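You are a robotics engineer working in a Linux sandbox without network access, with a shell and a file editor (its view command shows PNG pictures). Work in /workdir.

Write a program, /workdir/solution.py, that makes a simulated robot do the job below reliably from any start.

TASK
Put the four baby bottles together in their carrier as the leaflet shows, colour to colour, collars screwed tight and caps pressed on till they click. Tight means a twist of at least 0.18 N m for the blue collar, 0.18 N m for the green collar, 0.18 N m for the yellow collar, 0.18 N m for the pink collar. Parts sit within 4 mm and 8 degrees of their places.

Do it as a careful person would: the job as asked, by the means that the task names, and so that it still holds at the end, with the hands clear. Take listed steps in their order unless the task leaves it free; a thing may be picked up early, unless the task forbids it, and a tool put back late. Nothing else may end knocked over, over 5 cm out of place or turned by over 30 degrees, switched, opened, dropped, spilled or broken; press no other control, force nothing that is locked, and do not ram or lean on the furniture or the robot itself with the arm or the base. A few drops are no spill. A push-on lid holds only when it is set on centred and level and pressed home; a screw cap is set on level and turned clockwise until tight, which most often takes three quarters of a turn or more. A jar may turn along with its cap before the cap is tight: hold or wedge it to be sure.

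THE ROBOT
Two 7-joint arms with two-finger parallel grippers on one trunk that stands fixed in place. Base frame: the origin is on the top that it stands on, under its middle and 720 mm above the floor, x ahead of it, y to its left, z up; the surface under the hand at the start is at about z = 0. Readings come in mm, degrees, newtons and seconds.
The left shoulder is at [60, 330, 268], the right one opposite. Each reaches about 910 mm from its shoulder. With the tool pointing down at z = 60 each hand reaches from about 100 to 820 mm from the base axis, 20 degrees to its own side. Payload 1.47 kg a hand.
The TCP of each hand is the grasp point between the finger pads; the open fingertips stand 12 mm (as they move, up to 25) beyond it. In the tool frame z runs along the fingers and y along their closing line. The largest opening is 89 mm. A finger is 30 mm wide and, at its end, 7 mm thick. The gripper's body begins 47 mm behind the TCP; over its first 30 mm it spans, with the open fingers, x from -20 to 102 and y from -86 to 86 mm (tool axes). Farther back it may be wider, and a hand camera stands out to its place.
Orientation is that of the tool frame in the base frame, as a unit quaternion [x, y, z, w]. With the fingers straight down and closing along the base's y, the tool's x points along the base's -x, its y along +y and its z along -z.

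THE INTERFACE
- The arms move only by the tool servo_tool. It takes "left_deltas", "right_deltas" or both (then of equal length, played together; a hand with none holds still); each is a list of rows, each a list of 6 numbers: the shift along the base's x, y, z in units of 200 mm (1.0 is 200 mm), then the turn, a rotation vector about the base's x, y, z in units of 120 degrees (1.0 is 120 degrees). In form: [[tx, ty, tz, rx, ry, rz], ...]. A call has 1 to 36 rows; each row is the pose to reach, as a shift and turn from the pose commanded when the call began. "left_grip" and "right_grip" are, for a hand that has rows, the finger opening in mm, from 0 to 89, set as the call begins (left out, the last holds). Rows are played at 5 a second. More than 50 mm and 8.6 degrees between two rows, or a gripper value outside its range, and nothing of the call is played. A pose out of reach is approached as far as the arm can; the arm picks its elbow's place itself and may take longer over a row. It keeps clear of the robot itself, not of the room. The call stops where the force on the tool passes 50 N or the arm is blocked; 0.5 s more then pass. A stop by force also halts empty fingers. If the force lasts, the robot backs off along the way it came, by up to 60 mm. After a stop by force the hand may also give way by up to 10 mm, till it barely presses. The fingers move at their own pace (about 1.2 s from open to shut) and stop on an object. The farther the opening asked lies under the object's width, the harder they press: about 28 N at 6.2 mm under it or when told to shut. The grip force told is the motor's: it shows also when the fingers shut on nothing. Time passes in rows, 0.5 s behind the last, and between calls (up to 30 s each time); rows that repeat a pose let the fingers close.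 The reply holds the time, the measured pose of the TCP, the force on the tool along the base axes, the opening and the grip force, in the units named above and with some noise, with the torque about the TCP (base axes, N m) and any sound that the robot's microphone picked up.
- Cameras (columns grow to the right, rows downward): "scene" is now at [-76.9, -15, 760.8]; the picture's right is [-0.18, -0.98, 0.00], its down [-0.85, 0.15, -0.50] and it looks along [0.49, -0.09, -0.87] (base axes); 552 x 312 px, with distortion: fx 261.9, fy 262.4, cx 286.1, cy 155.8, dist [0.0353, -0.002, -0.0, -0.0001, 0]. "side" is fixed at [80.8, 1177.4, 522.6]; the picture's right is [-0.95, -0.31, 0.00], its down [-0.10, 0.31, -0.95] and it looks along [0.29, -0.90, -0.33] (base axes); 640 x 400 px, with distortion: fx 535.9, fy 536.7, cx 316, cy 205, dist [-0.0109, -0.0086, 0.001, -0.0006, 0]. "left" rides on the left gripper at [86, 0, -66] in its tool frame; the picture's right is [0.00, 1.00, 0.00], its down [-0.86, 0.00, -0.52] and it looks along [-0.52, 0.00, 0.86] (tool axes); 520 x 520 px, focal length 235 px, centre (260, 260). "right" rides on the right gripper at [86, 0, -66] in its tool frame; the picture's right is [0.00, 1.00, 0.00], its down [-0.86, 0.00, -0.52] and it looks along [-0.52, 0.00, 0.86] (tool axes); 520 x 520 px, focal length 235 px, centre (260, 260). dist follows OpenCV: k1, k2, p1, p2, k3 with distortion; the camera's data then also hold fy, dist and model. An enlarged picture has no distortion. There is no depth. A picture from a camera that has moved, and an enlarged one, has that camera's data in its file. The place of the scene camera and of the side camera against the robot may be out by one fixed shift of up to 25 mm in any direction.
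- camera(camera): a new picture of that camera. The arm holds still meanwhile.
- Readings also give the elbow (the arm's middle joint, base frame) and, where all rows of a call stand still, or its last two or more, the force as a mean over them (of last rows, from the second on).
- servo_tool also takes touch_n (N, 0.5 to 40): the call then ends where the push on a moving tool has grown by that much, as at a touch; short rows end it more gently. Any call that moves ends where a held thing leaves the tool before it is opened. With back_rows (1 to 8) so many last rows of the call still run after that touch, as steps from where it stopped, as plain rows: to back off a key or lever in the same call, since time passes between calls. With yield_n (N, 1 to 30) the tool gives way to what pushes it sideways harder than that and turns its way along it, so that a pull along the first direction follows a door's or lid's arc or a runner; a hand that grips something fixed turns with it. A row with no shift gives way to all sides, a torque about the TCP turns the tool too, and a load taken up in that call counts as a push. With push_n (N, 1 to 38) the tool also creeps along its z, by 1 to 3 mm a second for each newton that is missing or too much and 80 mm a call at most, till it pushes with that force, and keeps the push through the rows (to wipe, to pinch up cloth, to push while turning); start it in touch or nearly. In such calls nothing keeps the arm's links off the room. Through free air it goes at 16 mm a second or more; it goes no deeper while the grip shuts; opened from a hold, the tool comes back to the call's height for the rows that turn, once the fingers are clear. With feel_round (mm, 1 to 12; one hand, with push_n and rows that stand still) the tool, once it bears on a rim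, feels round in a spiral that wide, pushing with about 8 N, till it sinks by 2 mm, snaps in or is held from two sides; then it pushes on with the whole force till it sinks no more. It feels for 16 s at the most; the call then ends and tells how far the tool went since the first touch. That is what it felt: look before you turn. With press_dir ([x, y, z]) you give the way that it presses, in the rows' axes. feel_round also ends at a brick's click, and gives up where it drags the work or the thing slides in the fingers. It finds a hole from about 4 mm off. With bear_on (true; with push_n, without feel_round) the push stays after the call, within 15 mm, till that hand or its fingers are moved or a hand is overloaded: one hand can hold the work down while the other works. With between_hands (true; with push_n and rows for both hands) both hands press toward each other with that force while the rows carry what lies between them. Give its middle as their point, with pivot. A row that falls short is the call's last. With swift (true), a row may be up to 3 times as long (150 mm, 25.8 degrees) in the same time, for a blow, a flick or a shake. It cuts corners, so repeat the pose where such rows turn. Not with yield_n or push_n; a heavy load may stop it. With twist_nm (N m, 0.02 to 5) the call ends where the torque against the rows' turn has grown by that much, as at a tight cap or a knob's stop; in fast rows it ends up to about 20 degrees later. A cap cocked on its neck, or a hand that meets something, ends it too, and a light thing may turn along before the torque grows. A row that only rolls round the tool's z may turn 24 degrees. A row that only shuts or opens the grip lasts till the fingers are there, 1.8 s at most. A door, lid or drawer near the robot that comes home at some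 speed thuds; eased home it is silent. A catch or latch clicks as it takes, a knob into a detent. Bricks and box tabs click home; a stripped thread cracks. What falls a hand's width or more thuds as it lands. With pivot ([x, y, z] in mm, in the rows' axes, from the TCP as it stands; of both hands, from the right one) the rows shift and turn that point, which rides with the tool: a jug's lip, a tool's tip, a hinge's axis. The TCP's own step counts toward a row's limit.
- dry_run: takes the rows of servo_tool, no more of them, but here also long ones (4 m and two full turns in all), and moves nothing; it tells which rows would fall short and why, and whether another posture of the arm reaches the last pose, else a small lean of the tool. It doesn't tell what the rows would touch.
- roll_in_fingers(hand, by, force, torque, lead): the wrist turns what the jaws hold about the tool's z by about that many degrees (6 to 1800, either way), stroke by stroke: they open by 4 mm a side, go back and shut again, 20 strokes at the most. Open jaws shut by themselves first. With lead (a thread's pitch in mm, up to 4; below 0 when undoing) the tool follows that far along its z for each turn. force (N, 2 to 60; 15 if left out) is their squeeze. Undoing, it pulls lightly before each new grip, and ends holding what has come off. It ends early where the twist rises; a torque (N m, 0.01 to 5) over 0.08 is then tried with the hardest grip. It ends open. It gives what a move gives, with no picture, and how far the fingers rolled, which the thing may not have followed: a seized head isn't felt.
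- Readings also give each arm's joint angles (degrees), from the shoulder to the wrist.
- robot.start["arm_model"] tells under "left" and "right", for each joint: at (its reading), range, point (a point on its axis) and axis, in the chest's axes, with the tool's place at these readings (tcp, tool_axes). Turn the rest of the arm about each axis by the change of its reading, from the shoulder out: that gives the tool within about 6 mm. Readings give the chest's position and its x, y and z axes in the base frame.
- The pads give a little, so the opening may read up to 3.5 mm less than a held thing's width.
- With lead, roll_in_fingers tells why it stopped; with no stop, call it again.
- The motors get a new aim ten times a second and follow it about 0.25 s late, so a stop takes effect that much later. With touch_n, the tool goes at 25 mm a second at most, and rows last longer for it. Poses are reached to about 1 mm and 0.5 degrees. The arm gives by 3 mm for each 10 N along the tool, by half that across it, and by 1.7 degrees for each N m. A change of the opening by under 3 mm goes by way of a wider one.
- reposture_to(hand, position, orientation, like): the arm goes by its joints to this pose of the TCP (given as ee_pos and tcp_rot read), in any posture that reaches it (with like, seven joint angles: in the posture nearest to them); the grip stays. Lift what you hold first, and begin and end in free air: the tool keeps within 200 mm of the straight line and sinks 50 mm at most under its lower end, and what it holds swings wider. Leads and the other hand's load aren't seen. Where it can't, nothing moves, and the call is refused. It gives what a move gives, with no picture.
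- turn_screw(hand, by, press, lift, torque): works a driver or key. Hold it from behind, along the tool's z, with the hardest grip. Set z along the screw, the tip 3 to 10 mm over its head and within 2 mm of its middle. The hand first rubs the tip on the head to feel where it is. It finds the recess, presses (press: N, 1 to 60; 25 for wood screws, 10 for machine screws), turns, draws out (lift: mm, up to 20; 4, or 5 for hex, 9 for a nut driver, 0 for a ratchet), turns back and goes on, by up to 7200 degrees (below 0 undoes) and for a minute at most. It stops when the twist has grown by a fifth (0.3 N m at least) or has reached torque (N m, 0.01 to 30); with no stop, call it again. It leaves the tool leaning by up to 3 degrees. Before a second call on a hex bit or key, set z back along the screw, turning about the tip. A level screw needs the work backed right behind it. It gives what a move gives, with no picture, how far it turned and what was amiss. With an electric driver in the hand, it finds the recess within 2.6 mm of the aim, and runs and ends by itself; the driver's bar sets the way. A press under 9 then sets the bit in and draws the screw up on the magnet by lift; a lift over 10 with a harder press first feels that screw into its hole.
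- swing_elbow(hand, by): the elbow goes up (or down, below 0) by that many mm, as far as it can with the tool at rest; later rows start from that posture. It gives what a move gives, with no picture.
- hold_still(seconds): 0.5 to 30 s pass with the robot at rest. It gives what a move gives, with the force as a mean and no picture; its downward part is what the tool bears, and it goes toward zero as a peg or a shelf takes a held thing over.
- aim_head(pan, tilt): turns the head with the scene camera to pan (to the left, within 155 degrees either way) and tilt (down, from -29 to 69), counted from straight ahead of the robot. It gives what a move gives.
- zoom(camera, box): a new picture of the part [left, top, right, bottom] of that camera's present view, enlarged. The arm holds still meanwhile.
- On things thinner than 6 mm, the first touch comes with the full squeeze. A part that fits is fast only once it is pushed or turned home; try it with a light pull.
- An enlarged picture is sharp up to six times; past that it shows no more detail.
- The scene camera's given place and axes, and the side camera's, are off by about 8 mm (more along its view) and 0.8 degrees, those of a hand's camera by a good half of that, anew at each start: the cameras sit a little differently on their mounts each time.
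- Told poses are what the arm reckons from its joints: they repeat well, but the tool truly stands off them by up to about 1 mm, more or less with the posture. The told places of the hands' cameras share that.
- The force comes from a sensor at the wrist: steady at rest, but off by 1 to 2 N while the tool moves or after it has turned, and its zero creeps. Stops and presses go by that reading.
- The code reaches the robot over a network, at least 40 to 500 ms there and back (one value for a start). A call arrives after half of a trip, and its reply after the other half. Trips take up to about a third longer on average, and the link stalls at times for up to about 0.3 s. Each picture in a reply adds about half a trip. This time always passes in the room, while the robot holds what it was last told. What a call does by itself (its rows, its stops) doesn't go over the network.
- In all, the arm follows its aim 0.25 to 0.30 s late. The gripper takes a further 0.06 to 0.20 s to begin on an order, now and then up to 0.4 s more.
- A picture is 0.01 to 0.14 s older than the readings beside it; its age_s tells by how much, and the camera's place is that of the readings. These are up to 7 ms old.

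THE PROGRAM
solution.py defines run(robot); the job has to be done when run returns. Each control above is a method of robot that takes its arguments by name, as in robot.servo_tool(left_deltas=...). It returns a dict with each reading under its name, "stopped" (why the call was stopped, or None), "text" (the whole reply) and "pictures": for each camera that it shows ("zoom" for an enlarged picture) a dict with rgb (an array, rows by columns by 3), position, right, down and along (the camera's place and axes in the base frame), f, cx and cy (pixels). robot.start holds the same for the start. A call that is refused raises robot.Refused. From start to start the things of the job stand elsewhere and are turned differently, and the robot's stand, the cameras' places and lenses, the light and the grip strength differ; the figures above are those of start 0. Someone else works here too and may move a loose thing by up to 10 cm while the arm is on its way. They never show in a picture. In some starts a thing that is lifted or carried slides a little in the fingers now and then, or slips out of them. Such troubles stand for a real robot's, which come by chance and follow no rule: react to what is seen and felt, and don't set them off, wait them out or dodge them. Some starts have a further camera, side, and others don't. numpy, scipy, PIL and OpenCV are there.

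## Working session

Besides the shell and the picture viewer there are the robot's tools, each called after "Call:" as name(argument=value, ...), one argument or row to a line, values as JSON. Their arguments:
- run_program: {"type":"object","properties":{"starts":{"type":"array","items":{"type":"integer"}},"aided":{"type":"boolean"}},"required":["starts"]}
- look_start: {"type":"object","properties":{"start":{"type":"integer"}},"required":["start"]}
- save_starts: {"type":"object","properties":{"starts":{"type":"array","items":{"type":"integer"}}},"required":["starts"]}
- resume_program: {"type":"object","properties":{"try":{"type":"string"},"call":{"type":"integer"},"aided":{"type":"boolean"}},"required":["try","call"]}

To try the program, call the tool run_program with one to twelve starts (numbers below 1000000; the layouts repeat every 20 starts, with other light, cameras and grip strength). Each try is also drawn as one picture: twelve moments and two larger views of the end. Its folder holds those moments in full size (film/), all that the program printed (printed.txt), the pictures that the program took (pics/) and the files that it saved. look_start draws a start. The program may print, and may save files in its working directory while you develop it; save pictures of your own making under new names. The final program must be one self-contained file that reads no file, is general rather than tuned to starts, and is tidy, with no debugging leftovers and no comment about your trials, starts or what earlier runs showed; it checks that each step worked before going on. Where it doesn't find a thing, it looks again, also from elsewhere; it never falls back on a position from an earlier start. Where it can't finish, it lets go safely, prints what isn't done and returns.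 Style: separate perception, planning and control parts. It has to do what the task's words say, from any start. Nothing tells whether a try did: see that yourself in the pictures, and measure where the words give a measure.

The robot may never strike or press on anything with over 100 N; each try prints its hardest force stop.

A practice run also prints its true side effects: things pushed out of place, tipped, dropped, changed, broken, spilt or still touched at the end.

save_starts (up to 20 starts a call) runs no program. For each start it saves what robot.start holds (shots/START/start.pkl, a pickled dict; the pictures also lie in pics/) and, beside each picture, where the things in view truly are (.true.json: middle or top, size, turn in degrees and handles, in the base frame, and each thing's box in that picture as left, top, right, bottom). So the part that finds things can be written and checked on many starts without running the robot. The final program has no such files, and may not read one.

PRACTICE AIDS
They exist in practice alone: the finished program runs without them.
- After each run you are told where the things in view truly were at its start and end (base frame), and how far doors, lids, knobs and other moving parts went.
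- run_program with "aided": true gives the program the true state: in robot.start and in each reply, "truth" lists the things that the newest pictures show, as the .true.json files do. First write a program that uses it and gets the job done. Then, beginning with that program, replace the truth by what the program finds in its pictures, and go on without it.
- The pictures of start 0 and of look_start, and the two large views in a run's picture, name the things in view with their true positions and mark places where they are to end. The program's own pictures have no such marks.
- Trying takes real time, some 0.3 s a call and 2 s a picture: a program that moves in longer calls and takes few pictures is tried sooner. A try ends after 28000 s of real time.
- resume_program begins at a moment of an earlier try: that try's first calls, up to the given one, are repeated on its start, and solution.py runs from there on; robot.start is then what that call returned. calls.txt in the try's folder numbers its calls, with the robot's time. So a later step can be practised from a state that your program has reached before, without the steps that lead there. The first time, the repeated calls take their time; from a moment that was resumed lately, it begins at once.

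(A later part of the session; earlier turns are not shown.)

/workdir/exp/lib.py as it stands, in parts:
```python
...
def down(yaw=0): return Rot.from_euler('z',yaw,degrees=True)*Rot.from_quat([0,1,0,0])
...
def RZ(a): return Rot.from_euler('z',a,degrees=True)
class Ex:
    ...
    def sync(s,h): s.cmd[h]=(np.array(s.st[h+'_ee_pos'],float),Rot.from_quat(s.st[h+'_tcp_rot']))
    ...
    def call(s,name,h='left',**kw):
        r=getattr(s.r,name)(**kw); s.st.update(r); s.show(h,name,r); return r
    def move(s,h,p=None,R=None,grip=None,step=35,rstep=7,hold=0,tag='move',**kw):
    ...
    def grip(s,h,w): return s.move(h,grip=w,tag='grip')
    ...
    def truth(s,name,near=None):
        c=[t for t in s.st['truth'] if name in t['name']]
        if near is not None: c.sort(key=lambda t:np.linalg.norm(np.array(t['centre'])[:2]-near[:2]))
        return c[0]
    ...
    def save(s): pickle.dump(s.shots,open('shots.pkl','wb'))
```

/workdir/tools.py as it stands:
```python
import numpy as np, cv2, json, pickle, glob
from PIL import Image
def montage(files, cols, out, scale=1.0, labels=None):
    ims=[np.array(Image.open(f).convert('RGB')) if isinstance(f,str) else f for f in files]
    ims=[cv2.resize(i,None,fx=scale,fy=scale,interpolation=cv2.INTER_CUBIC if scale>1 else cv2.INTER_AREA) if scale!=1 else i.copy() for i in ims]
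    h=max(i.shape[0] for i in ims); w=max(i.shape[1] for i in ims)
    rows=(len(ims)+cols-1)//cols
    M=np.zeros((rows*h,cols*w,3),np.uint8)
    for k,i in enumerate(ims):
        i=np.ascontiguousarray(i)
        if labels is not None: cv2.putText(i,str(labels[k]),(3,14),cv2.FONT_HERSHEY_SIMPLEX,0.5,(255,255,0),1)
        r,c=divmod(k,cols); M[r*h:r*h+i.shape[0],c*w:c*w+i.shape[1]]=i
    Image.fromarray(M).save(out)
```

```bash
cd /workdir; R=$(ls -d runs/* | tail -1); cut -c1-150 $R/printed.txt | head -42; tail -2 $R/calls.txt
```

```text
[104.7] grip right [374.2, -29.0, 132.2] F [1.3, 0.0, -2.3] M [0.01, 0.19, 0.01] w 61.4 0.0 q7 103.1 None []
[105.5] move right [372.2, -30.5, 141.4] F [1.2, 0.4, -2.6] M [-0.05, 0.18, -0.01] w 61.4 0.1 q7 103.6 None []
[107.3] move right [372.6, -30.4, 141.2] F [0.7, 0.3, -2.6] M [-0.02, 0.1, 0.0] w 61.4 0.0 q7 -16.6 None []
[109.3] move right [372.6, -29.9, 141.2] F [0.2, -0.3, 0.3] M [0.05, 0.04, 0.0] w 61.4 0.0 q7 -151.6 None []
[110.1] move right [373.9, -29.2, 147.9] F [0.0, 0.1, 0.2] M [0.0, 0.01, -0.01] w 61.4 0.0 q7 -150.6 None []
[112.1] grip right [373.4, -29.2, 147.6] F [-0.1, -0.1, 0.5] M [0.02, 0.0, 0.0] w 42.9 27.5 q7 -150.5 None []
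[116.3] move right [375.3, -28.1, 145.7] F [-0.2, -1.6, 7.8] M [-0.08, 0.12, 0.02] w 42.9 28.3 q7 18.8 None []
        bottle [375.0, -28.0, 63.0] -116.0 1 collar [375.0, -28.0, 117.0] -85.0 turned 401.0 [370.0, -70.0, 15.0] -90.0
[118.1] move right [375.9, -27.2, 145.3] F [-1.4, -3.3, 14.5] M [-0.17, 0.16, 0.03] w 42.5 27.0 q7 29.5 None []
        bottle [375.0, -28.0, 63.0] -116.0 1 collar [376.0, -27.0, 117.0] -94.0 turned 410.0 [370.0, -70.0, 15.0] -90.0
[119.9] move right [376.2, -27.4, 144.9] F [-1.7, -3.0, 14.7] M [-0.35, 0.16, 0.03] w 42.5 26.3 q7 39.2 None []
        bottle [375.0, -28.0, 63.0] -116.0 1 collar [376.0, -28.0, 117.0] -102.0 turned 418.0 [370.0, -70.0, 15.0] -90.0
[121.7] move right [376.0, -28.1, 144.6] F [-1.6, -3.2, 15.1] M [-0.34, 0.22, 0.03] w 42.5 26.1 q7 49.4 None []
        bottle [375.0, -28.0, 63.0] -116.0 1 collar [375.0, -28.0, 117.0] -112.0 turned 428.0 [370.0, -70.0, 15.0] -90.0
[123.4] move right [376.5, -27.6, 144.3] F [-3.6, -6.6, 24.4] M [-0.44, 0.38, 0.01] w 42.2 26.9 q7 57.0 None []
        bottle [375.0, -28.0, 63.0] -116.0 1 collar [376.0, -27.0, 117.0] -120.0 turned 436.0 [370.0, -70.0, 15.0] -90.0
[125.2] move right [376.2, -27.6, 143.5] F [-3.3, -5.5, 23.8] M [-0.33, 0.37, 0.01] w 42.2 27.0 q7 65.0 None []
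        bottle [375.0, -28.0, 63.0] -116.0 1 collar [375.0, -27.0, 117.0] -127.0 turned 443.0 [370.0, -70.0, 15.0] -90.0
[127.0] move right [376.5, -27.5, 143.3] F [-4.0, -6.4, 24.7] M [-0.45, 0.49, 0.04] w 42.2 26.7 q7 72.9 None []
        bottle [375.0, -28.0, 63.0] -116.0 1 collar [376.0, -27.0, 117.0] -135.0 turned 451.0 [370.0, -70.0, 15.0] -90.0
[128.8] move right [376.7, -27.1, 143.2] F [-7.6, -9.7, 37.7] M [-0.58, 0.68, 0.05] w 42.2 27.5 q7 81.4 None []
        bottle [375.0, -27.0, 63.0] -116.0 2 collar [376.0, -26.0, 117.0] -143.0 turned 459.0 [370.0, -70.0, 15.0] -90.0
[130.6] move right [376.5, -26.9, 143.0] F [-7.9, -10.2, 38.4] M [-0.76, 0.68, 0.06] w 42.2 26.9 q7 89.5 None []
        bottle [375.0, -27.0, 63.0] -116.0 2 collar [376.0, -26.0, 117.0] -151.0 turned 467.0 [370.0, -70.0, 15.0] -90.0
[132.5] move right [376.3, -27.2, 142.9] F [-7.6, -9.7, 37.8] M [-0.6, 0.67, 0.05] w 42.2 27.2 q7 97.1 None []
        bottle [375.0, -27.0, 63.0] -116.0 2 collar [376.0, -26.0, 116.0] -159.0 turned 475.0 [370.0, -70.0, 15.0] -90.0
[134.3] move right [376.2, -27.2, 142.7] F [-7.9, -9.6, 38.3] M [-0.64, 0.74, 0.04] w 42.2 26.9 q7 104.8 None []
        bottle [375.0, -27.0, 63.0] -116.0 2 collar [376.0, -26.0, 116.0] -167.0 turned 483.0 [370.0, -70.0, 15.0] -90.0
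[136.1] move right [376.1, -27.0, 142.5] F [-8.4, -10.0, 37.3] M [-0.65, 0.87, 0.03] w 42.2 27.1 q7 112.3 None []
        bottle [375.0, -27.0, 63.0] -116.0 1 collar [375.0, -26.0, 116.0] -175.0 turned 491.0 [370.0, -69.0, 15.0] -90.0
[137.7] move right [375.8, -27.1, 142.4] F [-9.1, -9.9, 38.8] M [-0.57, 0.87, 0.03] w 42.2 27.2 q7 120.2 None []
        bottle [375.0, -27.0, 63.0] -116.0 1 collar [375.0, -26.0, 116.0] 177.0 turned 499.0 [371.0, -69.0, 15.0] -90.0
[139.5] move right [375.7, -26.9, 142.3] F [-8.8, -9.4, 37.2] M [-0.47, 0.85, 0.02] w 42.2 26.9 q7 128.5 None []
        bottle [375.0, -27.0, 63.0] -116.0 1 collar [375.0, -26.0, 116.0] 169.0 turned 507.0 [371.0, -69.0, 15.0] -90.0
[141.6] grip right [375.3, -27.6, 142.3] F [0.9, 0.4, -2.1] M [-0.05, 0.14, -0.01] w 62.5 0.1 q7 128.5 None []
[143.2] hold_still right [375.3, -27.6, 142.4] F [0.6, 0.5, -2.0] M [-0.07, 0.1, 0.0] w 62.5 0.0 q7 128.5 None []
        bottle [374.0, -28.0, 63.0] -116.0 0 collar [374.0, -28.0, 116.0] 169.0 turned 507.0 [371.0, -69.0, 15.0] -90.0
[144.4] move right [373.5, -29.7, 200.3] F [0.6, 0.2, -1.9] M [-0.02, 0.08, 0.0] w 62.5 0.0 q7 129.6 None []
[146.2] move right [373.8, -29.6, 200.7] F [1.0, 0.0, -2.6] M [0.02, 0.14, 0.0] w 62.5 0.0 q7 14.1 None []
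[148.4] move right [373.4, -29.2, 201.0] F [0.2, 0.1, -0.7] M [0.0, 0.02, 0.01] w 62.5 0.0 q7 -126.2 None []
[150.1] grip right [373.7, -29.2, 201.0] F [0.3, 0.3, -0.5] M [-0.03, 0.03, -0.01] w 10.4 0.1 q7 -126.1 None []
[151.4] move right [300.1, -70.0, 220.3] F [0.3, -0.1, -0.1] M [0.01, 0.04, -0.01] w 10.4 0.0 q7 -120.9 None []
104 160.1 s servo_tool
105 161.3 s servo_tool
```

```bash
cd /workdir; python3 -c "
from tools import *
L={}
for i in range(20):
    T={}
    for c in ['scene','left','right','side']:
        for t in json.load(open(f'shots/{i}/pics/000_{c}.true.json'))['things']: T[(t['name'],tuple(t['centre']))]=t
    T=list(T.values()); L[i]=T
    for t in T[1:]:
        c=np.array(t['centre'][:2]); dl=np.linalg.norm(c-[60,330]); dr=np.linalg.norm(c-[60,-330])
        o=sorted((np.linalg.norm(c-u['centre'][:2]),u['name']) for u in T[1:] if u is not t)[0]
        if min(dl,dr)<215 or min(dl,dr)>560 or o[0]<62: print(i,t['name'],t['centre'],int(dl),int(dr),int(o[0]),o[1])
pickle.dump(L,open('layouts.pkl','wb'))
"
cat > exp/e3.py <<'E'
def run(robot):
    e=Ex(robot)
    try: body(e)
    finally: e.save()
def rel(e):
    b=e.truth('green baby'); c=e.truth('green collar'); print('        bottle',b['centre'],b['yaw'],b['tilt'],'collar',c['centre'],c['yaw'],'turned',(72-(c['yaw']-b['yaw'])-90)%360+450, e.truth('carrier')['centre'],e.truth('carrier')['yaw'])
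def body(e):
    h='right'; W=np.array([374,-28.7,0]); z=144
    e.move(h,R=down(-150),rstep=20); e.move(h,R=down(15),rstep=20); e.sync(h); e.move(h,W+[0,0,z],down(15)); e.grip(h,0)
    e.move(h,push_n=15,hold=3)
    for k in range(18):
        r=e.move(h,R=RZ(-15)*e.cmd[h][1],push_n=15 if k<8 else 38,hold=2,rstep=5); rel(e)
    e.grip(h,62); e.call('hold_still',h,seconds=1); rel(e)
E
cat exp/lib.py exp/e3.py > solution.py; grep -n '144.4' runs/009_start0/calls.txt
```

```text
0 yellow baby bottle [618.0, 416.0, 55.0] 564 931 162 rubber teat
0 rubber teat [190.0, 335.0, 22.0] 130 677 246 rubber teat
0 pink collar [172.0, -232.0, 10.0] 573 148 258 yellow collar
1 rubber teat [220.0, 253.0, 22.0] 177 604 190 rubber teat
2 rubber teat [219.0, 381.0, 30.0] 166 728 83 pink baby bottle
2 rubber teat [60.0, 183.0, 22.0] 147 513 138 rubber teat
2 blue collar [237.0, -257.0, 18.0] 613 191 110 blue bottle cap
3 rubber teat [131.0, 161.0, 22.0] 183 496 141 rubber teat
3 blue collar [176.0, -176.0, 10.0] 519 192 117 yellow collar
4 rubber teat [134.0, 189.0, 22.0] 159 524 227 rubber teat
4 rubber teat [187.0, 433.0, 30.0] 163 773 83 pink baby bottle
4 green collar [269.0, -302.0, 18.0] 665 210 73 green bottle cap
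4 green bottle cap [254.0, -374.0, 31.0] 730 198 67 yellow collar
4 yellow collar [187.0, -373.0, 18.0] 714 134 67 green bottle cap
4 pink collar [178.0, -471.0, 10.0] 809 183 98 yellow collar
5 blue baby bottle [623.0, 265.0, 55.0] 566 819 91 rubber teat
5 rubber teat [100.0, 187.0, 22.0] 148 518 188 rubber teat
5 yellow bottle cap [206.0, -275.0, 23.0] 622 156 87 blue collar
6 pink baby bottle [614.0, 214.0, 55.0] 566 776 169 rubber teat
6 green bottle cap [255.0, -255.0, 23.0] 616 208 144 green collar
7 rubber teat [645.0, 439.0, 22.0] 595 966 77 rubber teat
8 rubber teat [186.0, 394.0, 30.0] 141 734 157 rubber teat
8 pink baby bottle [-14.0, 175.0, 55.0] 171 510 202 rubber teat
8 rubber teat [181.0, 228.0, 30.0] 158 570 166 rubber teat
8 blue collar [119.0, -146.0, 10.0] 479 193 259 green collar
9 rubber teat [153.0, 249.0, 22.0] 123 586 117 rubber teat
9 blue collar [160.0, -154.0, 10.0] 494 202 247 yellow bottle cap
10 rubber teat [180.0, 203.0, 22.0] 174 546 140 rubber teat
10 rubber teat [641.0, 259.0, 22.0] 585 827 137 rubber teat
12 rubber teat [237.0, 383.0, 30.0] 184 734 165 rubber teat
12 pink baby bottle [72.0, 194.0, 55.0] 136 524 250 rubber teat
13 yellow baby bottle [631.0, 323.0, 55.0] 571 867 149 rubber teat
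13 rubber teat [185.0, 368.0, 22.0] 130 709 108 rubber teat
14 blue collar [274.0, -338.0, 10.0] 701 214 93 pink collar
14 pink collar [193.0, -291.0, 10.0] 635 138 93 blue collar
16 rubber teat [637.0, 301.0, 22.0] 577 855 201 blue baby bottle
16 rubber teat [179.0, 365.0, 22.0] 124 705 94 rubber teat
16 pink collar [169.0, -163.0, 10.0] 504 199 150 blue collar
17 rubber teat [427.0, 149.0, 22.0] 409 603 41 pink baby bottle
17 pink baby bottle [468.0, 151.0, 26.0] 445 630 41 rubber teat
17 rubber teat [164.0, 382.0, 22.0] 116 719 237 green baby bottle
17 yellow collar [237.0, -373.0, 18.0] 724 182 117 pink collar
18 yellow baby bottle [635.0, 427.0, 55.0] 583 950 89 rubber teat
18 rubber teat [166.0, 421.0, 22.0] 139 758 204 pink baby bottle
93:93 144.4 s servo_tool
```

Call:
resume_program(
  try="runs/009_start0",
  call=93,
  aided=true,
)

```text
start 0: the program ran to its end; ended at 188 s after 25 calls; force stops 0; side effects: none; picture: runs/010_start0/film.png
truly, at the start (base frame, mm): bottle carrier middle [370.0, -70.0, 15.0], turned -90.0 degrees; blue baby bottle middle [433.0, 233.0, 63.0], turned -89.0 degrees; rubber teat middle [249.0, 60.0, 22.0], turned 76.0 degrees; green baby bottle middle [481.0, 27.0, 55.0], turned -108.0 degrees; rubber teat middle [351.0, 149.0, 30.0], turned 91.0 degrees; yellow baby bottle middle [618.0, 416.0, 55.0], turned -140.0 degrees; rubber teat middle [613.0, 254.0, 22.0], turned 170.0 degrees; pink baby bottle middle [526.0, 253.0, 55.0], turned 10.0 degrees; rubber teat middle [190.0, 335.0, 22.0], turned -169.0 degrees; blue collar middle [476.0, -314.0, 18.0], turned -9.0 degrees; blue bottle cap middle [578.0, -418.0, 23.0], turned -44.0 degrees; green collar middle [363.0, -617.0, 10.0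], turned -90.0 degrees; green bottle cap middle [470.0, -147.0, 23.0], turned -23.0 degrees; yellow collar middle [289.0, -463.0, 18.0], turned 90.0 degrees; yellow bottle cap middle [413.0, -395.0, 31.0], turned -31.0 degrees; pink collar middle [172.0, -232.0, 10.0], turned 49.0 degrees
truly, at the end (base frame, mm): bottle carrier middle [371.0, -69.0, 15.0], turned -90.0 degrees; blue baby bottle middle [433.0, 233.0, 63.0], turned -89.0 degrees; rubber teat middle [373.0, -29.0, 133.0], turned -147.0 degrees; green baby bottle middle [373.0, -28.0, 63.0], turned 33.0 degrees; rubber teat middle [351.0, 149.0, 30.0], turned 91.0 degrees; yellow baby bottle middle [618.0, 416.0, 55.0], turned -140.0 degrees; rubber teat middle [613.0, 254.0, 22.0], turned 170.0 degrees; pink baby bottle middle [526.0, 253.0, 55.0], turned 10.0 degrees; rubber teat middle [190.0, 335.0, 22.0], turned -169.0 degrees; blue collar middle [476.0, -314.0, 18.0], turned -9.0 degrees; blue bottle cap middle [578.0, -418.0, 23.0], turned -44.0 degrees; green collar middle [373.0, -28.0, 115.0], turned -85.0 degrees; green bottle cap middle [470.0, -147.0, 23.0], turned -23.0 degrees; yellow collar middle [289.0, -463.0, 18.0], turned 90.0 degrees; yellow bottle cap middle [413.0, -395.0, 31.0], turned -31.0 degrees; pink collar middle [172.0, -232.0, 10.0], turned 49.0 degrees
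.0] 162.0 5 collar [379.0, -22.0, 117.0] 46.0 turned 548.0 [371.0, -69.0, 15.0] -90.0
[170.5] move right [378.7, -24.3, 143.4] F [-5.4, -6.5, 37.0] M [-0.38, 0.56, 0.19] w 42.2 25.9 q7 -2.2 None []
        bottle [376.0, -26.0, 65.0] 147.0 6 collar [380.0, -22.0, 117.0] 31.0 turned 548.0 [371.0, -69.0, 15.0] -90.0
[172.1] move right [379.4, -24.7, 143.7] F [-5.3, -7.4, 38.3] M [-0.6, 0.44, 0.29] w 42.2 26.6 q7 13.4 None []
        bottle [377.0, -26.0, 65.0] 132.0 6 collar [382.0, -23.0, 117.0] 16.0 turned 548.0 [371.0, -69.0, 15.0] -90.0
[173.9] move right [379.6, -25.5, 143.6] F [-4.6, -8.2, 38.8] M [-0.85, 0.3, 0.22] w 42.2 26.5 q7 29.4 None []
        bottle [377.0, -26.0, 65.0] 117.0 5 collar [382.0, -25.0, 117.0] 1.0 turned 548.0 [371.0, -69.0, 15.0] -90.0
[175.7] move right [378.2, -26.3, 143.0] F [-7.5, -10.1, 39.4] M [-0.96, 0.45, 0.26] w 42.5 27.3 q7 44.0 None []
        bottle [377.0, -27.0, 64.0] 104.0 4 collar [380.0, -26.0, 117.0] -12.0 turned 548.0 [371.0, -69.0, 15.0] -90.0
[177.4] move right [376.8, -25.8, 142.7] F [-9.1, -9.3, 39.6] M [-0.93, 0.67, 0.28] w 42.5 27.3 q7 58.9 None []
        bottle [376.0, -27.0, 64.0] 90.0 2 collar [378.0, -26.0, 116.0] -27.0 turned 549.0 [371.0, -69.0, 15.0] -90.0
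[179.2] move right [376.2, -26.3, 142.4] F [-9.1, -10.0, 38.1] M [-0.8, 0.76, 0.34] w 42.9 27.6 q7 73.7 None []
        bottle [375.0, -27.0, 64.0] 78.0 2 collar [377.0, -27.0, 116.0] -39.0 turned 549.0 [371.0, -69.0, 15.0] -90.0
[180.8] move right [376.4, -25.7, 142.3] F [-9.5, -8.7, 38.4] M [-0.68, 0.81, 0.39] w 42.9 27.7 q7 87.8 None []
        bottle [376.0, -27.0, 63.0] 63.0 2 collar [377.0, -26.0, 116.0] -54.0 turned 549.0 [371.0, -69.0, 15.0] -90.0
[182.6] move right [376.0, -26.0, 142.3] F [-9.2, -8.4, 36.8] M [-0.61, 0.75, 0.33] w 42.9 27.3 q7 103.0 None []
        bottle [375.0, -27.0, 63.0] 49.0 1 collar [376.0, -26.0, 116.0] -69.0 turned 550.0 [371.0, -69.0, 15.0] -90.0
[184.4] move right [376.2, -25.3, 142.4] F [-9.8, -8.2, 38.1] M [-0.52, 0.88, 0.31] w 42.9 27.9 q7 117.8 None []
        bottle [375.0, -26.0, 63.0] 34.0 2 collar [376.0, -25.0, 116.0] -84.0 turned 550.0 [371.0, -69.0, 15.0] -90.0
[186.5] grip right [376.1, -25.7, 142.6] F [0.8, 0.2, -2.5] M [-0.02, 0.12, 0.01] w 62.2 0.1 q7 118.1 None []
[188.1] hold_still right [376.1, -25.7, 142.6] F [0.8, 0.3, -2.1] M [-0.04, 0.11, 0.0] w 62.2 0.0 q7 118.1 None []
        bottle [373.0, -28.0, 63.0] 33.0 0 collar [373.0, -28.0, 115.0] -85.0 turned 550.0 [371.0, -69.0, 15.0] -90.0
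```

```bash
cd /workdir; R=$(ls -d runs/* | tail -1); cut -c1-150 $R/printed.txt | head -32; tail -2 $R/calls.txt
```

```text
[146.2] move right [373.9, -29.4, 200.4] F [0.9, 0.1, -2.8] M [-0.01, 0.11, -0.01] w 62.5 0.0 q7 13.8 None []
[148.7] move right [373.3, -29.7, 200.2] F [0.1, 0.4, 0.4] M [-0.05, 0.02, 0.0] w 62.5 0.1 q7 -151.0 None []
[149.8] move right [374.0, -28.5, 144.7] F [0.1, -0.3, 0.1] M [0.06, 0.03, 0.01] w 62.5 0.0 q7 -150.9 None []
[151.7] grip right [374.2, -28.4, 145.0] F [-0.1, 0.1, 0.4] M [0.01, -0.01, 0.01] w 43.3 27.7 q7 -150.9 None []
[153.1] move right [376.1, -26.9, 144.7] F [-2.2, -2.7, 15.6] M [-0.11, 0.02, 0.03] w 43.3 27.5 q7 -150.9 None []
[154.9] move right [376.0, -26.9, 144.4] F [-2.1, -2.8, 15.4] M [-0.09, 0.02, 0.02] w 43.3 27.9 q7 -136.1 None []
        bottle [375.0, -27.0, 63.0] -116.0 1 collar [376.0, -27.0, 116.0] 155.0 turned 521.0 [371.0, -69.0, 15.0] -90.0
[156.8] move right [376.2, -27.2, 144.2] F [-3.3, -4.0, 16.0] M [-0.27, 0.12, 0.04] w 43.3 27.4 q7 -121.2 None []
        bottle [375.0, -28.0, 63.0] -116.0 1 collar [376.0, -27.0, 116.0] 140.0 turned 536.0 [371.0, -69.0, 15.0] -90.0
[158.4] move right [375.9, -27.9, 143.8] F [-2.5, -3.9, 13.6] M [-0.37, 0.2, 0.08] w 42.9 26.9 q7 -105.9 None []
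        bottle [374.0, -28.0, 63.0] -118.0 1 collar [375.0, -27.0, 116.0] 128.0 turned 546.0 [371.0, -69.0, 15.0] -90.0
[160.2] move right [376.1, -28.3, 143.6] F [-2.1, -4.9, 15.7] M [-0.28, 0.21, 0.08] w 42.2 25.3 q7 -91.6 None []
        bottle [374.0, -27.0, 63.0] -127.0 1 collar [374.0, -26.0, 116.0] 119.0 turned 546.0 [371.0, -69.0, 15.0] -90.0
[162.0] move right [376.0, -28.1, 143.6] F [-2.7, -4.7, 15.4] M [-0.27, 0.36, 0.12] w 42.2 25.0 q7 -76.6 None []
        bottle [374.0, -27.0, 64.0] -141.0 2 collar [375.0, -25.0, 116.0] 104.0 turned 547.0 [371.0, -69.0, 15.0] -90.0
[163.6] move right [375.7, -28.1, 143.7] F [-1.3, -5.2, 14.6] M [-0.22, 0.4, 0.1] w 42.2 25.6 q7 -61.8 None []
        bottle [374.0, -27.0, 64.0] -156.0 2 collar [375.0, -25.0, 116.0] 90.0 turned 546.0 [371.0, -69.0, 15.0] -90.0
[165.4] move right [376.2, -26.9, 143.6] F [-2.6, -3.2, 15.1] M [-0.04, 0.27, 0.14] w 42.2 25.4 q7 -46.7 None []
        bottle [375.0, -26.0, 64.0] -170.0 3 collar [376.0, -24.0, 116.0] 75.0 turned 547.0 [371.0, -69.0, 15.0] -90.0
[167.1] move right [376.5, -27.0, 143.7] F [-0.5, -3.3, 13.3] M [-0.2, 0.16, 0.1] w 42.2 26.5 q7 -31.4 None []
        bottle [375.0, -27.0, 64.0] 175.0 3 collar [377.0, -24.0, 116.0] 60.0 turned 547.0 [371.0, -69.0, 15.0] -90.0
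[168.9] move right [377.6, -24.3, 143.2] F [-6.8, -7.0, 37.9] M [-0.29, 0.8, 0.33] w 42.2 26.4 q7 -17.7 None []
        bottle [376.0, -25.0, 65.0] 162.0 5 collar [379.0, -22.0, 117.0] 46.0 turned 548.0 [371.0, -69.0, 15.0] -90.0
[170.5] move right [378.7, -24.3, 143.4] F [-5.4, -6.5, 37.0] M [-0.38, 0.56, 0.19] w 42.2 25.9 q7 -2.2 None []
        bottle [376.0, -26.0, 65.0] 147.0 6 collar [380.0, -22.0, 117.0] 31.0 turned 548.0 [371.0, -69.0, 15.0] -90.0
[172.1] move right [379.4, -24.7, 143.7] F [-5.3, -7.4, 38.3] M [-0.6, 0.44, 0.29] w 42.2 26.6 q7 13.4 None []
        bottle [377.0, -26.0, 65.0] 132.0 6 collar [382.0, -23.0, 117.0] 16.0 turned 548.0 [371.0, -69.0, 15.0] -90.0
[173.9] move right [379.6, -25.5, 143.6] F [-4.6, -8.2, 38.8] M [-0.85, 0.3, 0.22] w 42.2 26.5 q7 29.4 None []
        bottle [377.0, -26.0, 65.0] 117.0 5 collar [382.0, -25.0, 117.0] 1.0 turned 548.0 [371.0, -69.0, 15.0] -90.0
[175.7] move right [378.2, -26.3, 143.0] F [-7.5, -10.1, 39.4] M [-0.96, 0.45, 0.26] w 42.5 27.3 q7 44.0 None []
        bottle [377.0, -27.0, 64.0] 104.0 4 collar [380.0, -26.0, 117.0] -12.0 turned 548.0 [371.0, -69.0, 15.0] -90.0
[177.4] move right [376.8, -25.8, 142.7] F [-9.1, -9.3, 39.6] M [-0.93, 0.67, 0.28] w 42.5 27.3 q7 58.9 None []
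117 186.5 s servo_tool
118 188.1 s hold_still
```

```bash
cd /workdir; cat >> tools.py <<'E'
def proj(p,X):
    X=np.asarray(X,float)-np.asarray(p['position']); x=X@np.asarray(p['right']); y=X@np.asarray(p['down']); z=X@np.asarray(p['along'])
    z=np.where(z<1,np.nan,z); x=x/z; y=y/z
    if p.get('dist') is not None:
        k=p['dist']; r2=x*x+y*y; g=1+k[0]*r2+k[1]*r2*r2; x=x*g; y=y*g
    return np.stack([p['cx']+p['f']*x-.5,p['cy']+p.get('fy',p['f'])*y-.5],-1)
def ray(p,u,v):
    x=(u+.5-p['cx'])/p['f']; y=(v+.5-p['cy'])/p.get('fy',p['f'])
    if p.get('dist') is not None:
        k=p['dist']; x0,y0=x,y
        for _ in range(8): r2=x*x+y*y; g=1+k[0]*r2+k[1]*r2*r2; x=x0/g; y=y0/g
    d=np.asarray(p['right'])*x+np.asarray(p['down'])*y+np.asarray(p['along']); return np.asarray(p['position']),d/np.linalg.norm(d)
def ortho(p,z=0,xs=(800,-200),ys=(850,-900),res=3,grid=100):
    x,y=np.meshgrid(np.arange(xs[0],xs[1],-res),np.arange(ys[0],ys[1],-res),indexing='ij')
    uv=np.nan_to_num(proj(p,np.stack([x,y,x*0+z],-1)),nan=-9).astype(np.float32)
    im=cv2.remap(p['rgb'],uv[...,0],uv[...,1],cv2.INTER_LINEAR)
    if grid:
        m=((x%grid)<res)|((y%grid)<res); im[m]=(im[m]*0.6+np.array([0,255,255])*.4).astype(np.uint8)
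        m=(abs(x)<res)|(abs(y)<res); im[m]=(255,0,0)
    return im
E
python3 -c "
from tools import *
I=[]
for i in (0,1,4,8,12,14,17,19,13):
    d=pickle.load(open(f'shots/{i}/start.pkl','rb')); I.append(ortho(d['pictures']['scene']))
montage(I,3,'view/a.png',1,(0,1,4,8,12,14,17,19,13))
S=pickle.load(open('runs/008_start0/shots.pkl','rb'))
I=[]
for s,yaw in ((S[6],16.5),(S[8],106.5)):
    a=np.radians(16.5); u,w=np.meshgrid(np.arange(170,-170,-.5),np.arange(300,-50,-.5))
    X=np.stack([400+u*np.cos(a),100+u*np.sin(a),250+w],-1); uv=proj(s,X).astype(np.float32)
    im=cv2.remap(s['rgb'],uv[...,0],uv[...,1],cv2.INTER_CUBIC); m=(u%20==0)|(w%20==0); im[m]=(im[m]*.7+np.array([0,255,255])*.3).astype(np.uint8); im[(u==0)|(w==0)]=(255,0,0); I.append(im)
montage(I,2,'view/b.png')
"
```

```text
(no output)
```

View /workdir/view/a.png

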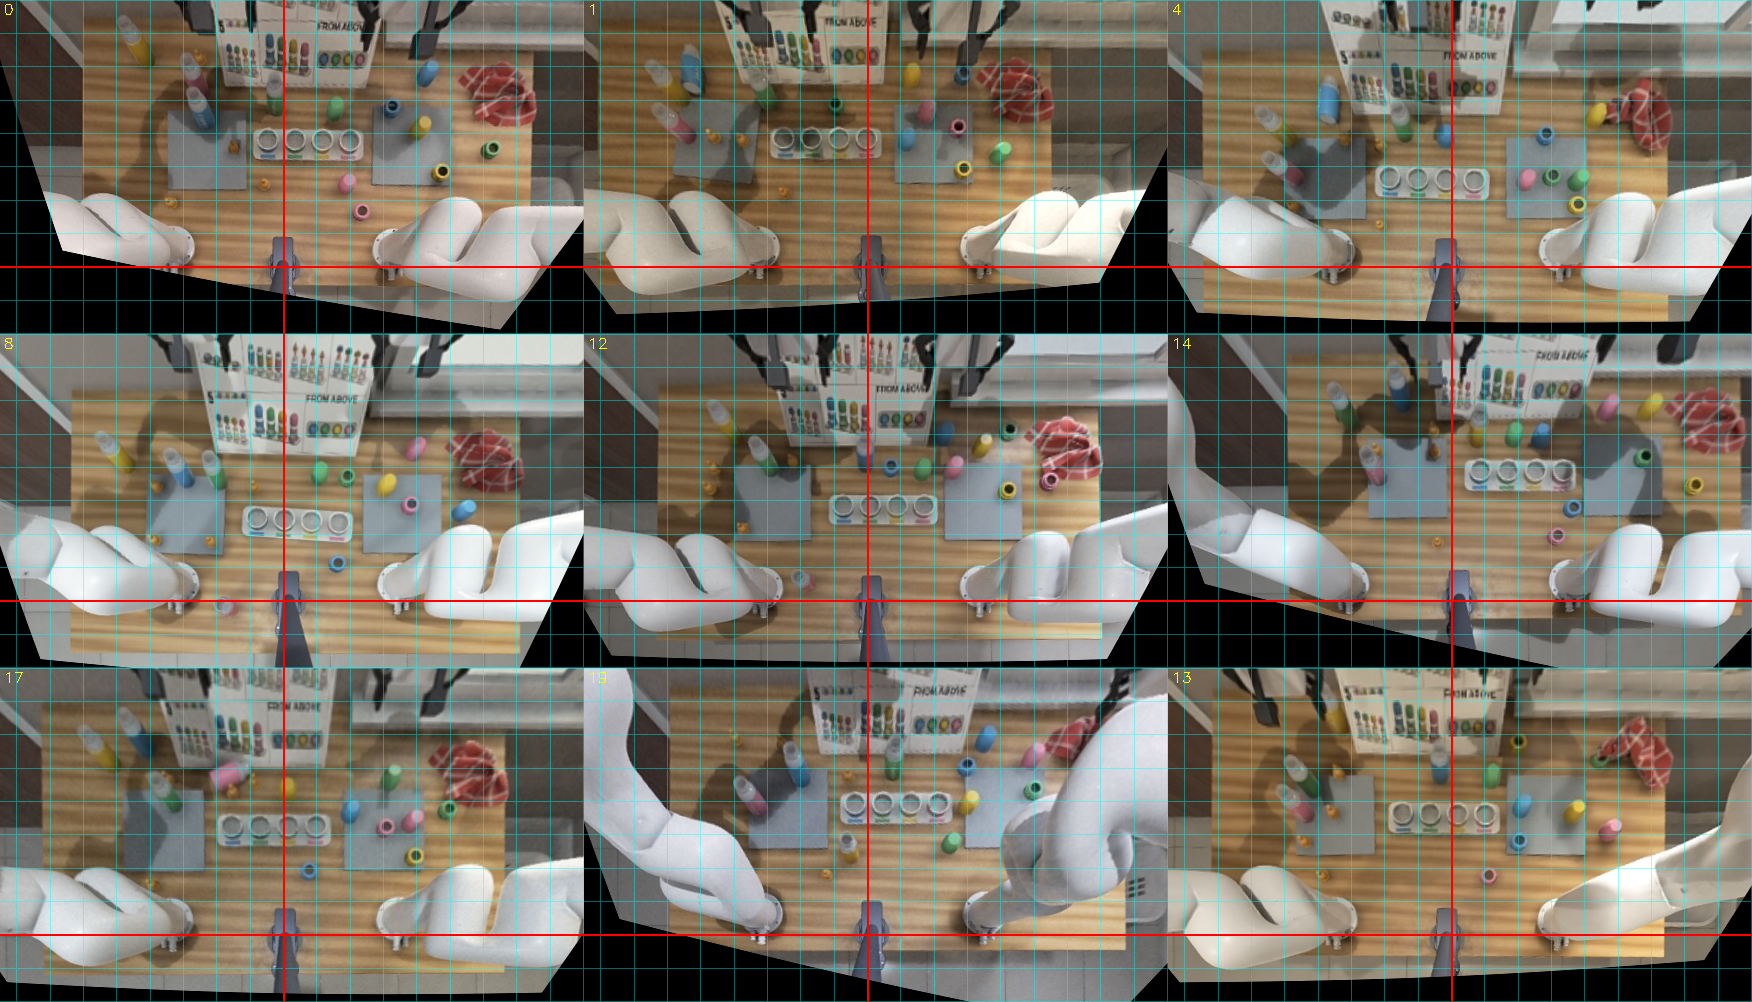

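View /workdir/view/b.png

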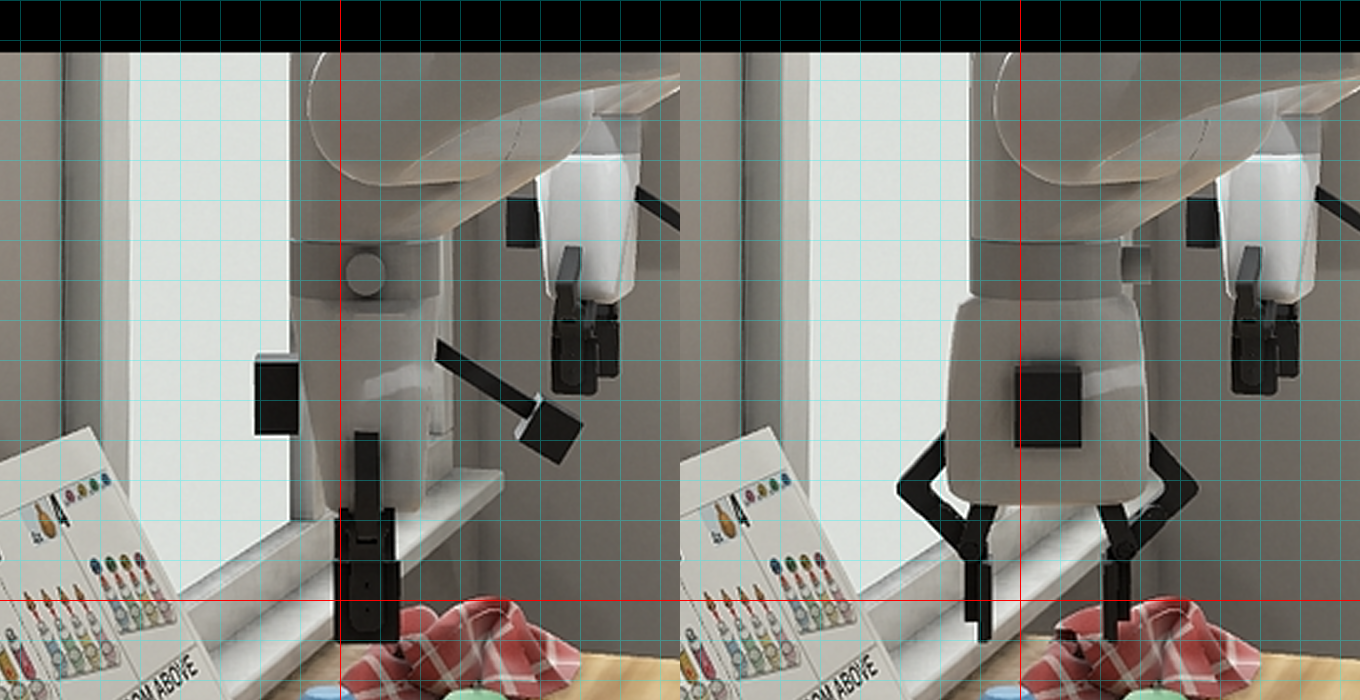

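```bash
cd /workdir; mkdir -p src; cat > exp/kin.py <<'E'
import numpy as np
from scipy.spatial.transform import Rotation as Rot
class Chain:
    def __init__(self, model, chest):
        self.at=np.radians(model['at']); self.lo,self.hi=np.radians(model['range']).T
        self.point=np.array(model['point'])+chest; a=np.array(model['axis']); self.axis=a/np.linalg.norm(a,axis=1)[:,None]
        self.tcp=np.array(model['tcp'])+chest; self.R0=Rot.from_matrix(np.array(model['tool_axes']).T).as_matrix()
        self.K=np.array([np.cross(np.eye(3),x) for x in self.axis]); self.K2=self.K@self.K
    def fk(self,q):
        q=np.atleast_2d(q); n=len(q); R=np.broadcast_to(np.eye(3),(n,3,3)); t=np.zeros((n,3)); P=[];A=[]
        for j in range(7):
            p=R@self.point[j]+t; P.append(p); A.append(R@self.axis[j])
            d=(q[:,j]-self.at[j])[:,None,None]
            R=R@(np.eye(3)+np.sin(d)*self.K[j]+(1-np.cos(d))*self.K2[j]); t=p-R@self.point[j]
        return R@self.tcp+t,R@self.R0,np.stack(P,1),np.stack(A,1)
    def ik(self,p,R,q,iters=60,margin=.1):
        q=np.array(np.atleast_2d(q),float)
        for it in range(iters):
            x,T,P,A=self.fk(q)
            e=np.c_[(p-x)/300,Rot.from_matrix(R@T.transpose(0,2,1)).as_rotvec()]
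            J=np.concatenate([np.cross(A,x[:,None]-P)/300,A],2).transpose(0,2,1)
            for _ in range(2):
                dq=(J.transpose(0,2,1)@np.linalg.solve(J@J.transpose(0,2,1)+1e-3*np.eye(6),e[...,None]))[...,0]
                stuck=((q<=self.lo+margin)&(dq<0))|((q>=self.hi-margin)&(dq>0)); J=J*~stuck[:,None]
            dq*=np.minimum(1,.4/(abs(dq).max(1)+1e-9))[:,None]
            q=np.clip(q+dq,self.lo+margin,self.hi-margin)
        return q,np.linalg.norm(e,axis=1)*300
E
cat > /tmp/t.py <<'E'
import sys; sys.path.insert(0,'exp')
from kin import *; import pickle,time
np.set_printoptions(precision=1,suppress=True,linewidth=200)
d=pickle.load(open('shots/0/start.pkl','rb'))
C={h:Chain(d['arm_model'][h],np.array(d['chest position'])) for h in ('left','right')}
for f in ('003','004'):
  for s in pickle.load(open(f'runs/{f}_start0/shots.pkl','rb'))[::3]:
    h=s['cam']; x,R,P,A=C[h].fk(np.radians(s['st'][h+'_joint angles'])); print(h,x[0]-s['st'][h+'_ee_pos'],np.degrees((Rot.from_matrix(R[0])*Rot.from_quat(s['st'][h+'_tcp_rot']).inv()).magnitude()).round(2), P[0,3]-s['st'][h+'_elbow'],end=' | ')
print()
for h in C: print(h,C[h].fk(np.zeros(7))[2][0].round(), C[h].fk(np.zeros(7))[3][0], C[h].fk(np.zeros(7))[0],C[h].fk(np.zeros(7))[1])
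rng=np.random.default_rng(0)
D=Rot.from_quat([0,1,0,0])
for p in ([164,382,36],[60,183,36],[-14,175,116],[72,194,116]):
    c=C['left']; R=(Rot.from_euler('z',180,degrees=True)*D).as_matrix()
    t=time.time(); q,e=c.ik(np.array(p),R,rng.uniform(c.lo,c.hi,(300,7))); q=np.degrees(q[e<1]); print(p,len(q),time.time()-t)
    P=c.fk(np.radians(q))[2]
    for k in np.argsort(-P[:,3,2])[::max(1,len(q)//10)]: print('   ',q[k].round(),'elbow',P[k,3].round(),'wrist',P[k,5].round())
E
python3 /tmp/t.py
```

```text
left [0.3 0.1 0. ] 0.02 [-0.1  0.3  0.2] | left [-0.1  0.2 -0.3] 0.12 [0.1 0.6 0.3] | left [-0.1  0.4 -0.1] 0.09 [-0.2  0.1  0.2] | left [ 0.3 -0.1  0.3] 0.17 [-0.5  0.3  0.1] | right [ 0.3  0.  -0.1] 0.11 [ 0.2  0.5 -0. ] | right [0.2 0.1 0.1] 0.09 [-0.4  0.  -0.2] | left [-0.6  0.2 -0.1] 0.1 [ 0.4 -0.   0.5] | left [-0.3 -0.   0.4] 0.12 [-0.   0.   0.4] | right [0.1 0.1 0.1] 0.17 [0.2 0.3 0.1] | right [-0.1  0.1  0.6] 0.12 [0.  0.2 0.4] | 
left [[  60.  330.  268.]
 [  60.  330.  268.]
 [  60.  330.  561.]
 [ 113.  330.  561.]
 [  35.  330.  904.]
 [  35.  330.  904.]
 [ -41.  330. 1001.]] [[ 0.  0. -1.]
 [-0.  1.  0.]
 [ 0. -0. -1.]
 [ 0.  1.  0.]
 [-0.  0. -1.]
 [ 0.  1.  0.]
 [ 0.  0. -1.]] [[ -40.9  330.1 1150.3]] [[[-1. -0. -0.]
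  [ 0. -1. -0.]
  [-0. -0.  1.]]]
right [[  60. -330.  268.]
 [  60. -330.  268.]
 [  60. -330.  561.]
 [ 113. -330.  561.]
 [  35. -330.  904.]
 [  35. -330.  904.]
 [ -41. -330. 1001.]] [[ 0.  0.  1.]
 [-0.  1.  0.]
 [ 0. -0.  1.]
 [-0.  1.  0.]
 [ 0.  0.  1.]
 [-0.  1. -0.]
 [ 0.  0.  1.]] [[ -41.  -329.8 1150.4]] [[[-1. -0.  0.]
  [ 0. -1.  0.]
  [ 0.  0.  1.]]]
[164, 382, 36] 48 0.0857088565826416
    [ -51.  -14.   18.  170. -169.  -24.  137.] elbow [ 57. 301. 564.] wrist [219. 434. 283.]
    [ -51.  -14.   18.  170. -169.  -24.  136.] elbow [ 57. 300. 564.] wrist [219. 435. 283.]
    [ -61.  -16.   25.  170. -164.  -25.  129.] elbow [ 63. 291. 563.] wrist [212. 441. 283.]
    [ 106.   18. -146.  171. -156.  -26.  117.] elbow [ 74. 274. 560.] wrist [198. 450. 283.]
    [  22.  -18.  -34.  171.  156.  -26. -169.] elbow [ 23. 377. 560.] wrist [239. 368. 283.]
    [ -84.  -22.   40.  173. -149.  -28.  106.] elbow [ 86. 257. 555.] wrist [185. 455. 283.]
    [  40.  -26.  -46.  174.  142.  -30. -148.] elbow [ 12. 420. 548.] wrist [229. 342. 283.]
    [ -98.  -29.   48.  175. -138.  -32.   89.] elbow [114. 226. 542.] wrist [163. 458. 283.]
    [ -99.  -29.   49.  175. -137.  -33.   88.] elbow [116. 223. 540.] wrist [161. 458. 283.]
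    [  46.  -30.  -49.  175.  136.  -33. -141.] elbow [  8. 441. 540.] wrist [223. 334. 283.]
    [-134.   30.  131.  175.  136.  -33. -141.] elbow [  8. 441. 540.] wrist [223. 334. 283.]
    [  81.   30. -131.  175. -136.  -33.   88.] elbow [117. 222. 540.] wrist [161. 458. 283.]
[60, 183, 36] 65 0.08477449417114258
    [125.  -9. -30. 164. 169. -24. -75.] elbow [ 81. 315. 565.] wrist [ 40. 110. 283.]
    [  55.   -9.   30.  164. -169.  -24. -105.] elbow [ 39. 315. 565.] wrist [ 80. 110. 283.]
    [-125.    9. -150.  164. -169.  -24. -105.] elbow [ 39. 315. 565.] wrist [ 80. 110. 283.]
    [-125.    9. -150.  164. -169.  -24. -105.] elbow [ 39. 315. 565.] wrist [ 80. 110. 283.]
    [129.  -9. -33. 164. 168. -24. -73.] elbow [ 84. 315. 564.] wrist [ 37. 111. 283.]
    [  44.  -10.   38.  164. -165.  -24. -112.] elbow [ 29. 315. 564.] wrist [ 88. 113. 283.]
    [148. -13. -47. 165. 157. -25. -58.] elbow [107. 314. 562.] wrist [ 20. 119. 283.]
    [-26.  15. 129. 166. 153. -26. -52.] elbow [117. 313. 560.] wrist [ 13. 123. 283.]
    [-21.  17. 126. 166. 149. -27. -46.] elbow [128. 311. 557.] wrist [  7. 129. 283.]
    [169. -25. -60. 169. 136. -32. -29.] elbow [165. 304. 545.] wrist [ -6. 146. 283.]
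    [  10.  -25.   61.  169. -135.  -32. -152.] elbow [-49. 303. 544.] wrist [127. 147. 283.]
[-14, 175, 116] 133 0.084075927734375
    [  87.  -20.   22.  156. -169.  -43.  -80.] elbow [ 38. 383. 560.] wrist [-27. 100. 363.]
    [ -96.   20. -156.  156. -168.  -43.  -82.] elbow [ 33. 385. 559.] wrist [-25. 100. 363.]
    [  73.  -23.   33.  156. -163.  -45.  -90.] elbow [ 11. 392. 555.] wrist [-15.  99. 363.]
    [-137.   38. -129.  159. -143.  -53. -117.] elbow [-81. 405. 519.] wrist [ 21. 108. 363.]
    [ 32.  70. 120. 165. 123. -78.  19.] elbow [260. 149. 393.] wrist [-86. 200. 363.]
    [ 39.  83. 118. 167. 119. -89.  27.] elbow [254. 113. 329.] wrist [-82. 210. 363.]
    [-116.   97. -125.  175.   56.  100.   68.] elbow [-108.  576.  263.] wrist [-43. 245. 363.]
    [-11.  99. 124. 175. -57. 101. 164.] elbow [357. 346. 253.] wrist [ 59. 196. 363.]
    [  57. -106.   58.  174.   60.  109.   62.] elbow [-135.  548.  214.] wrist [-49. 242. 363.]
    [  55. -108.   59.  174.   60.  112.   61.] elbow [-140.  540.  201.] wrist [-51. 241. 363.]
    [-127.  112. -121.  173.   61.  115.   59.] elbow [-146.  528.  185.] wrist [-53. 240. 363.]
[72, 194, 116] 75 0.08029866218566895
    [109. -28. -16. 162. 169. -45. -78.] elbow [104. 412. 551.] wrist [ 56. 120. 363.]
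    [-71.  28. 164. 162. 169. -45. -78.] elbow [104. 412. 551.] wrist [ 56. 120. 363.]
    [  59.  -28.   18.  162. -168.  -45. -114.] elbow [ -3. 402. 550.] wrist [103. 125. 363.]
    [  56.  -29.   20.  162. -167.  -46. -116.] elbow [-10. 401. 549.] wrist [105. 126. 363.]
    [  46.  -31.   26.  163. -162.  -47. -124.] elbow [-34. 393. 543.] wrist [115. 131. 363.]
    [-166.   46. -137.  166. -144.  -57. -154.] elbow [-129.  341.  498.] wrist [141. 161. 363.]
    [163. -53. -47. 168. 139. -62. -27.] elbow [273. 356. 474.] wrist [  5. 159. 363.]
    [ -4.  68. 128. 170. 131. -74. -12.] elbow [322. 306. 408.] wrist [ -2. 179. 363.]
    [ -17.  -83.   55.  173. -126.  -88.  169.] elbow [-203.  206.  331.] wrist [147. 208. 363.]
    [ 163.   84. -125.  173. -125.  -88.  169.] elbow [-203.  204.  328.] wrist [147. 209. 363.]
    [  7.  85. 125. 173. 125. -89.   2.] elbow [341. 250. 325.] wrist [ -4. 196. 363.]
```

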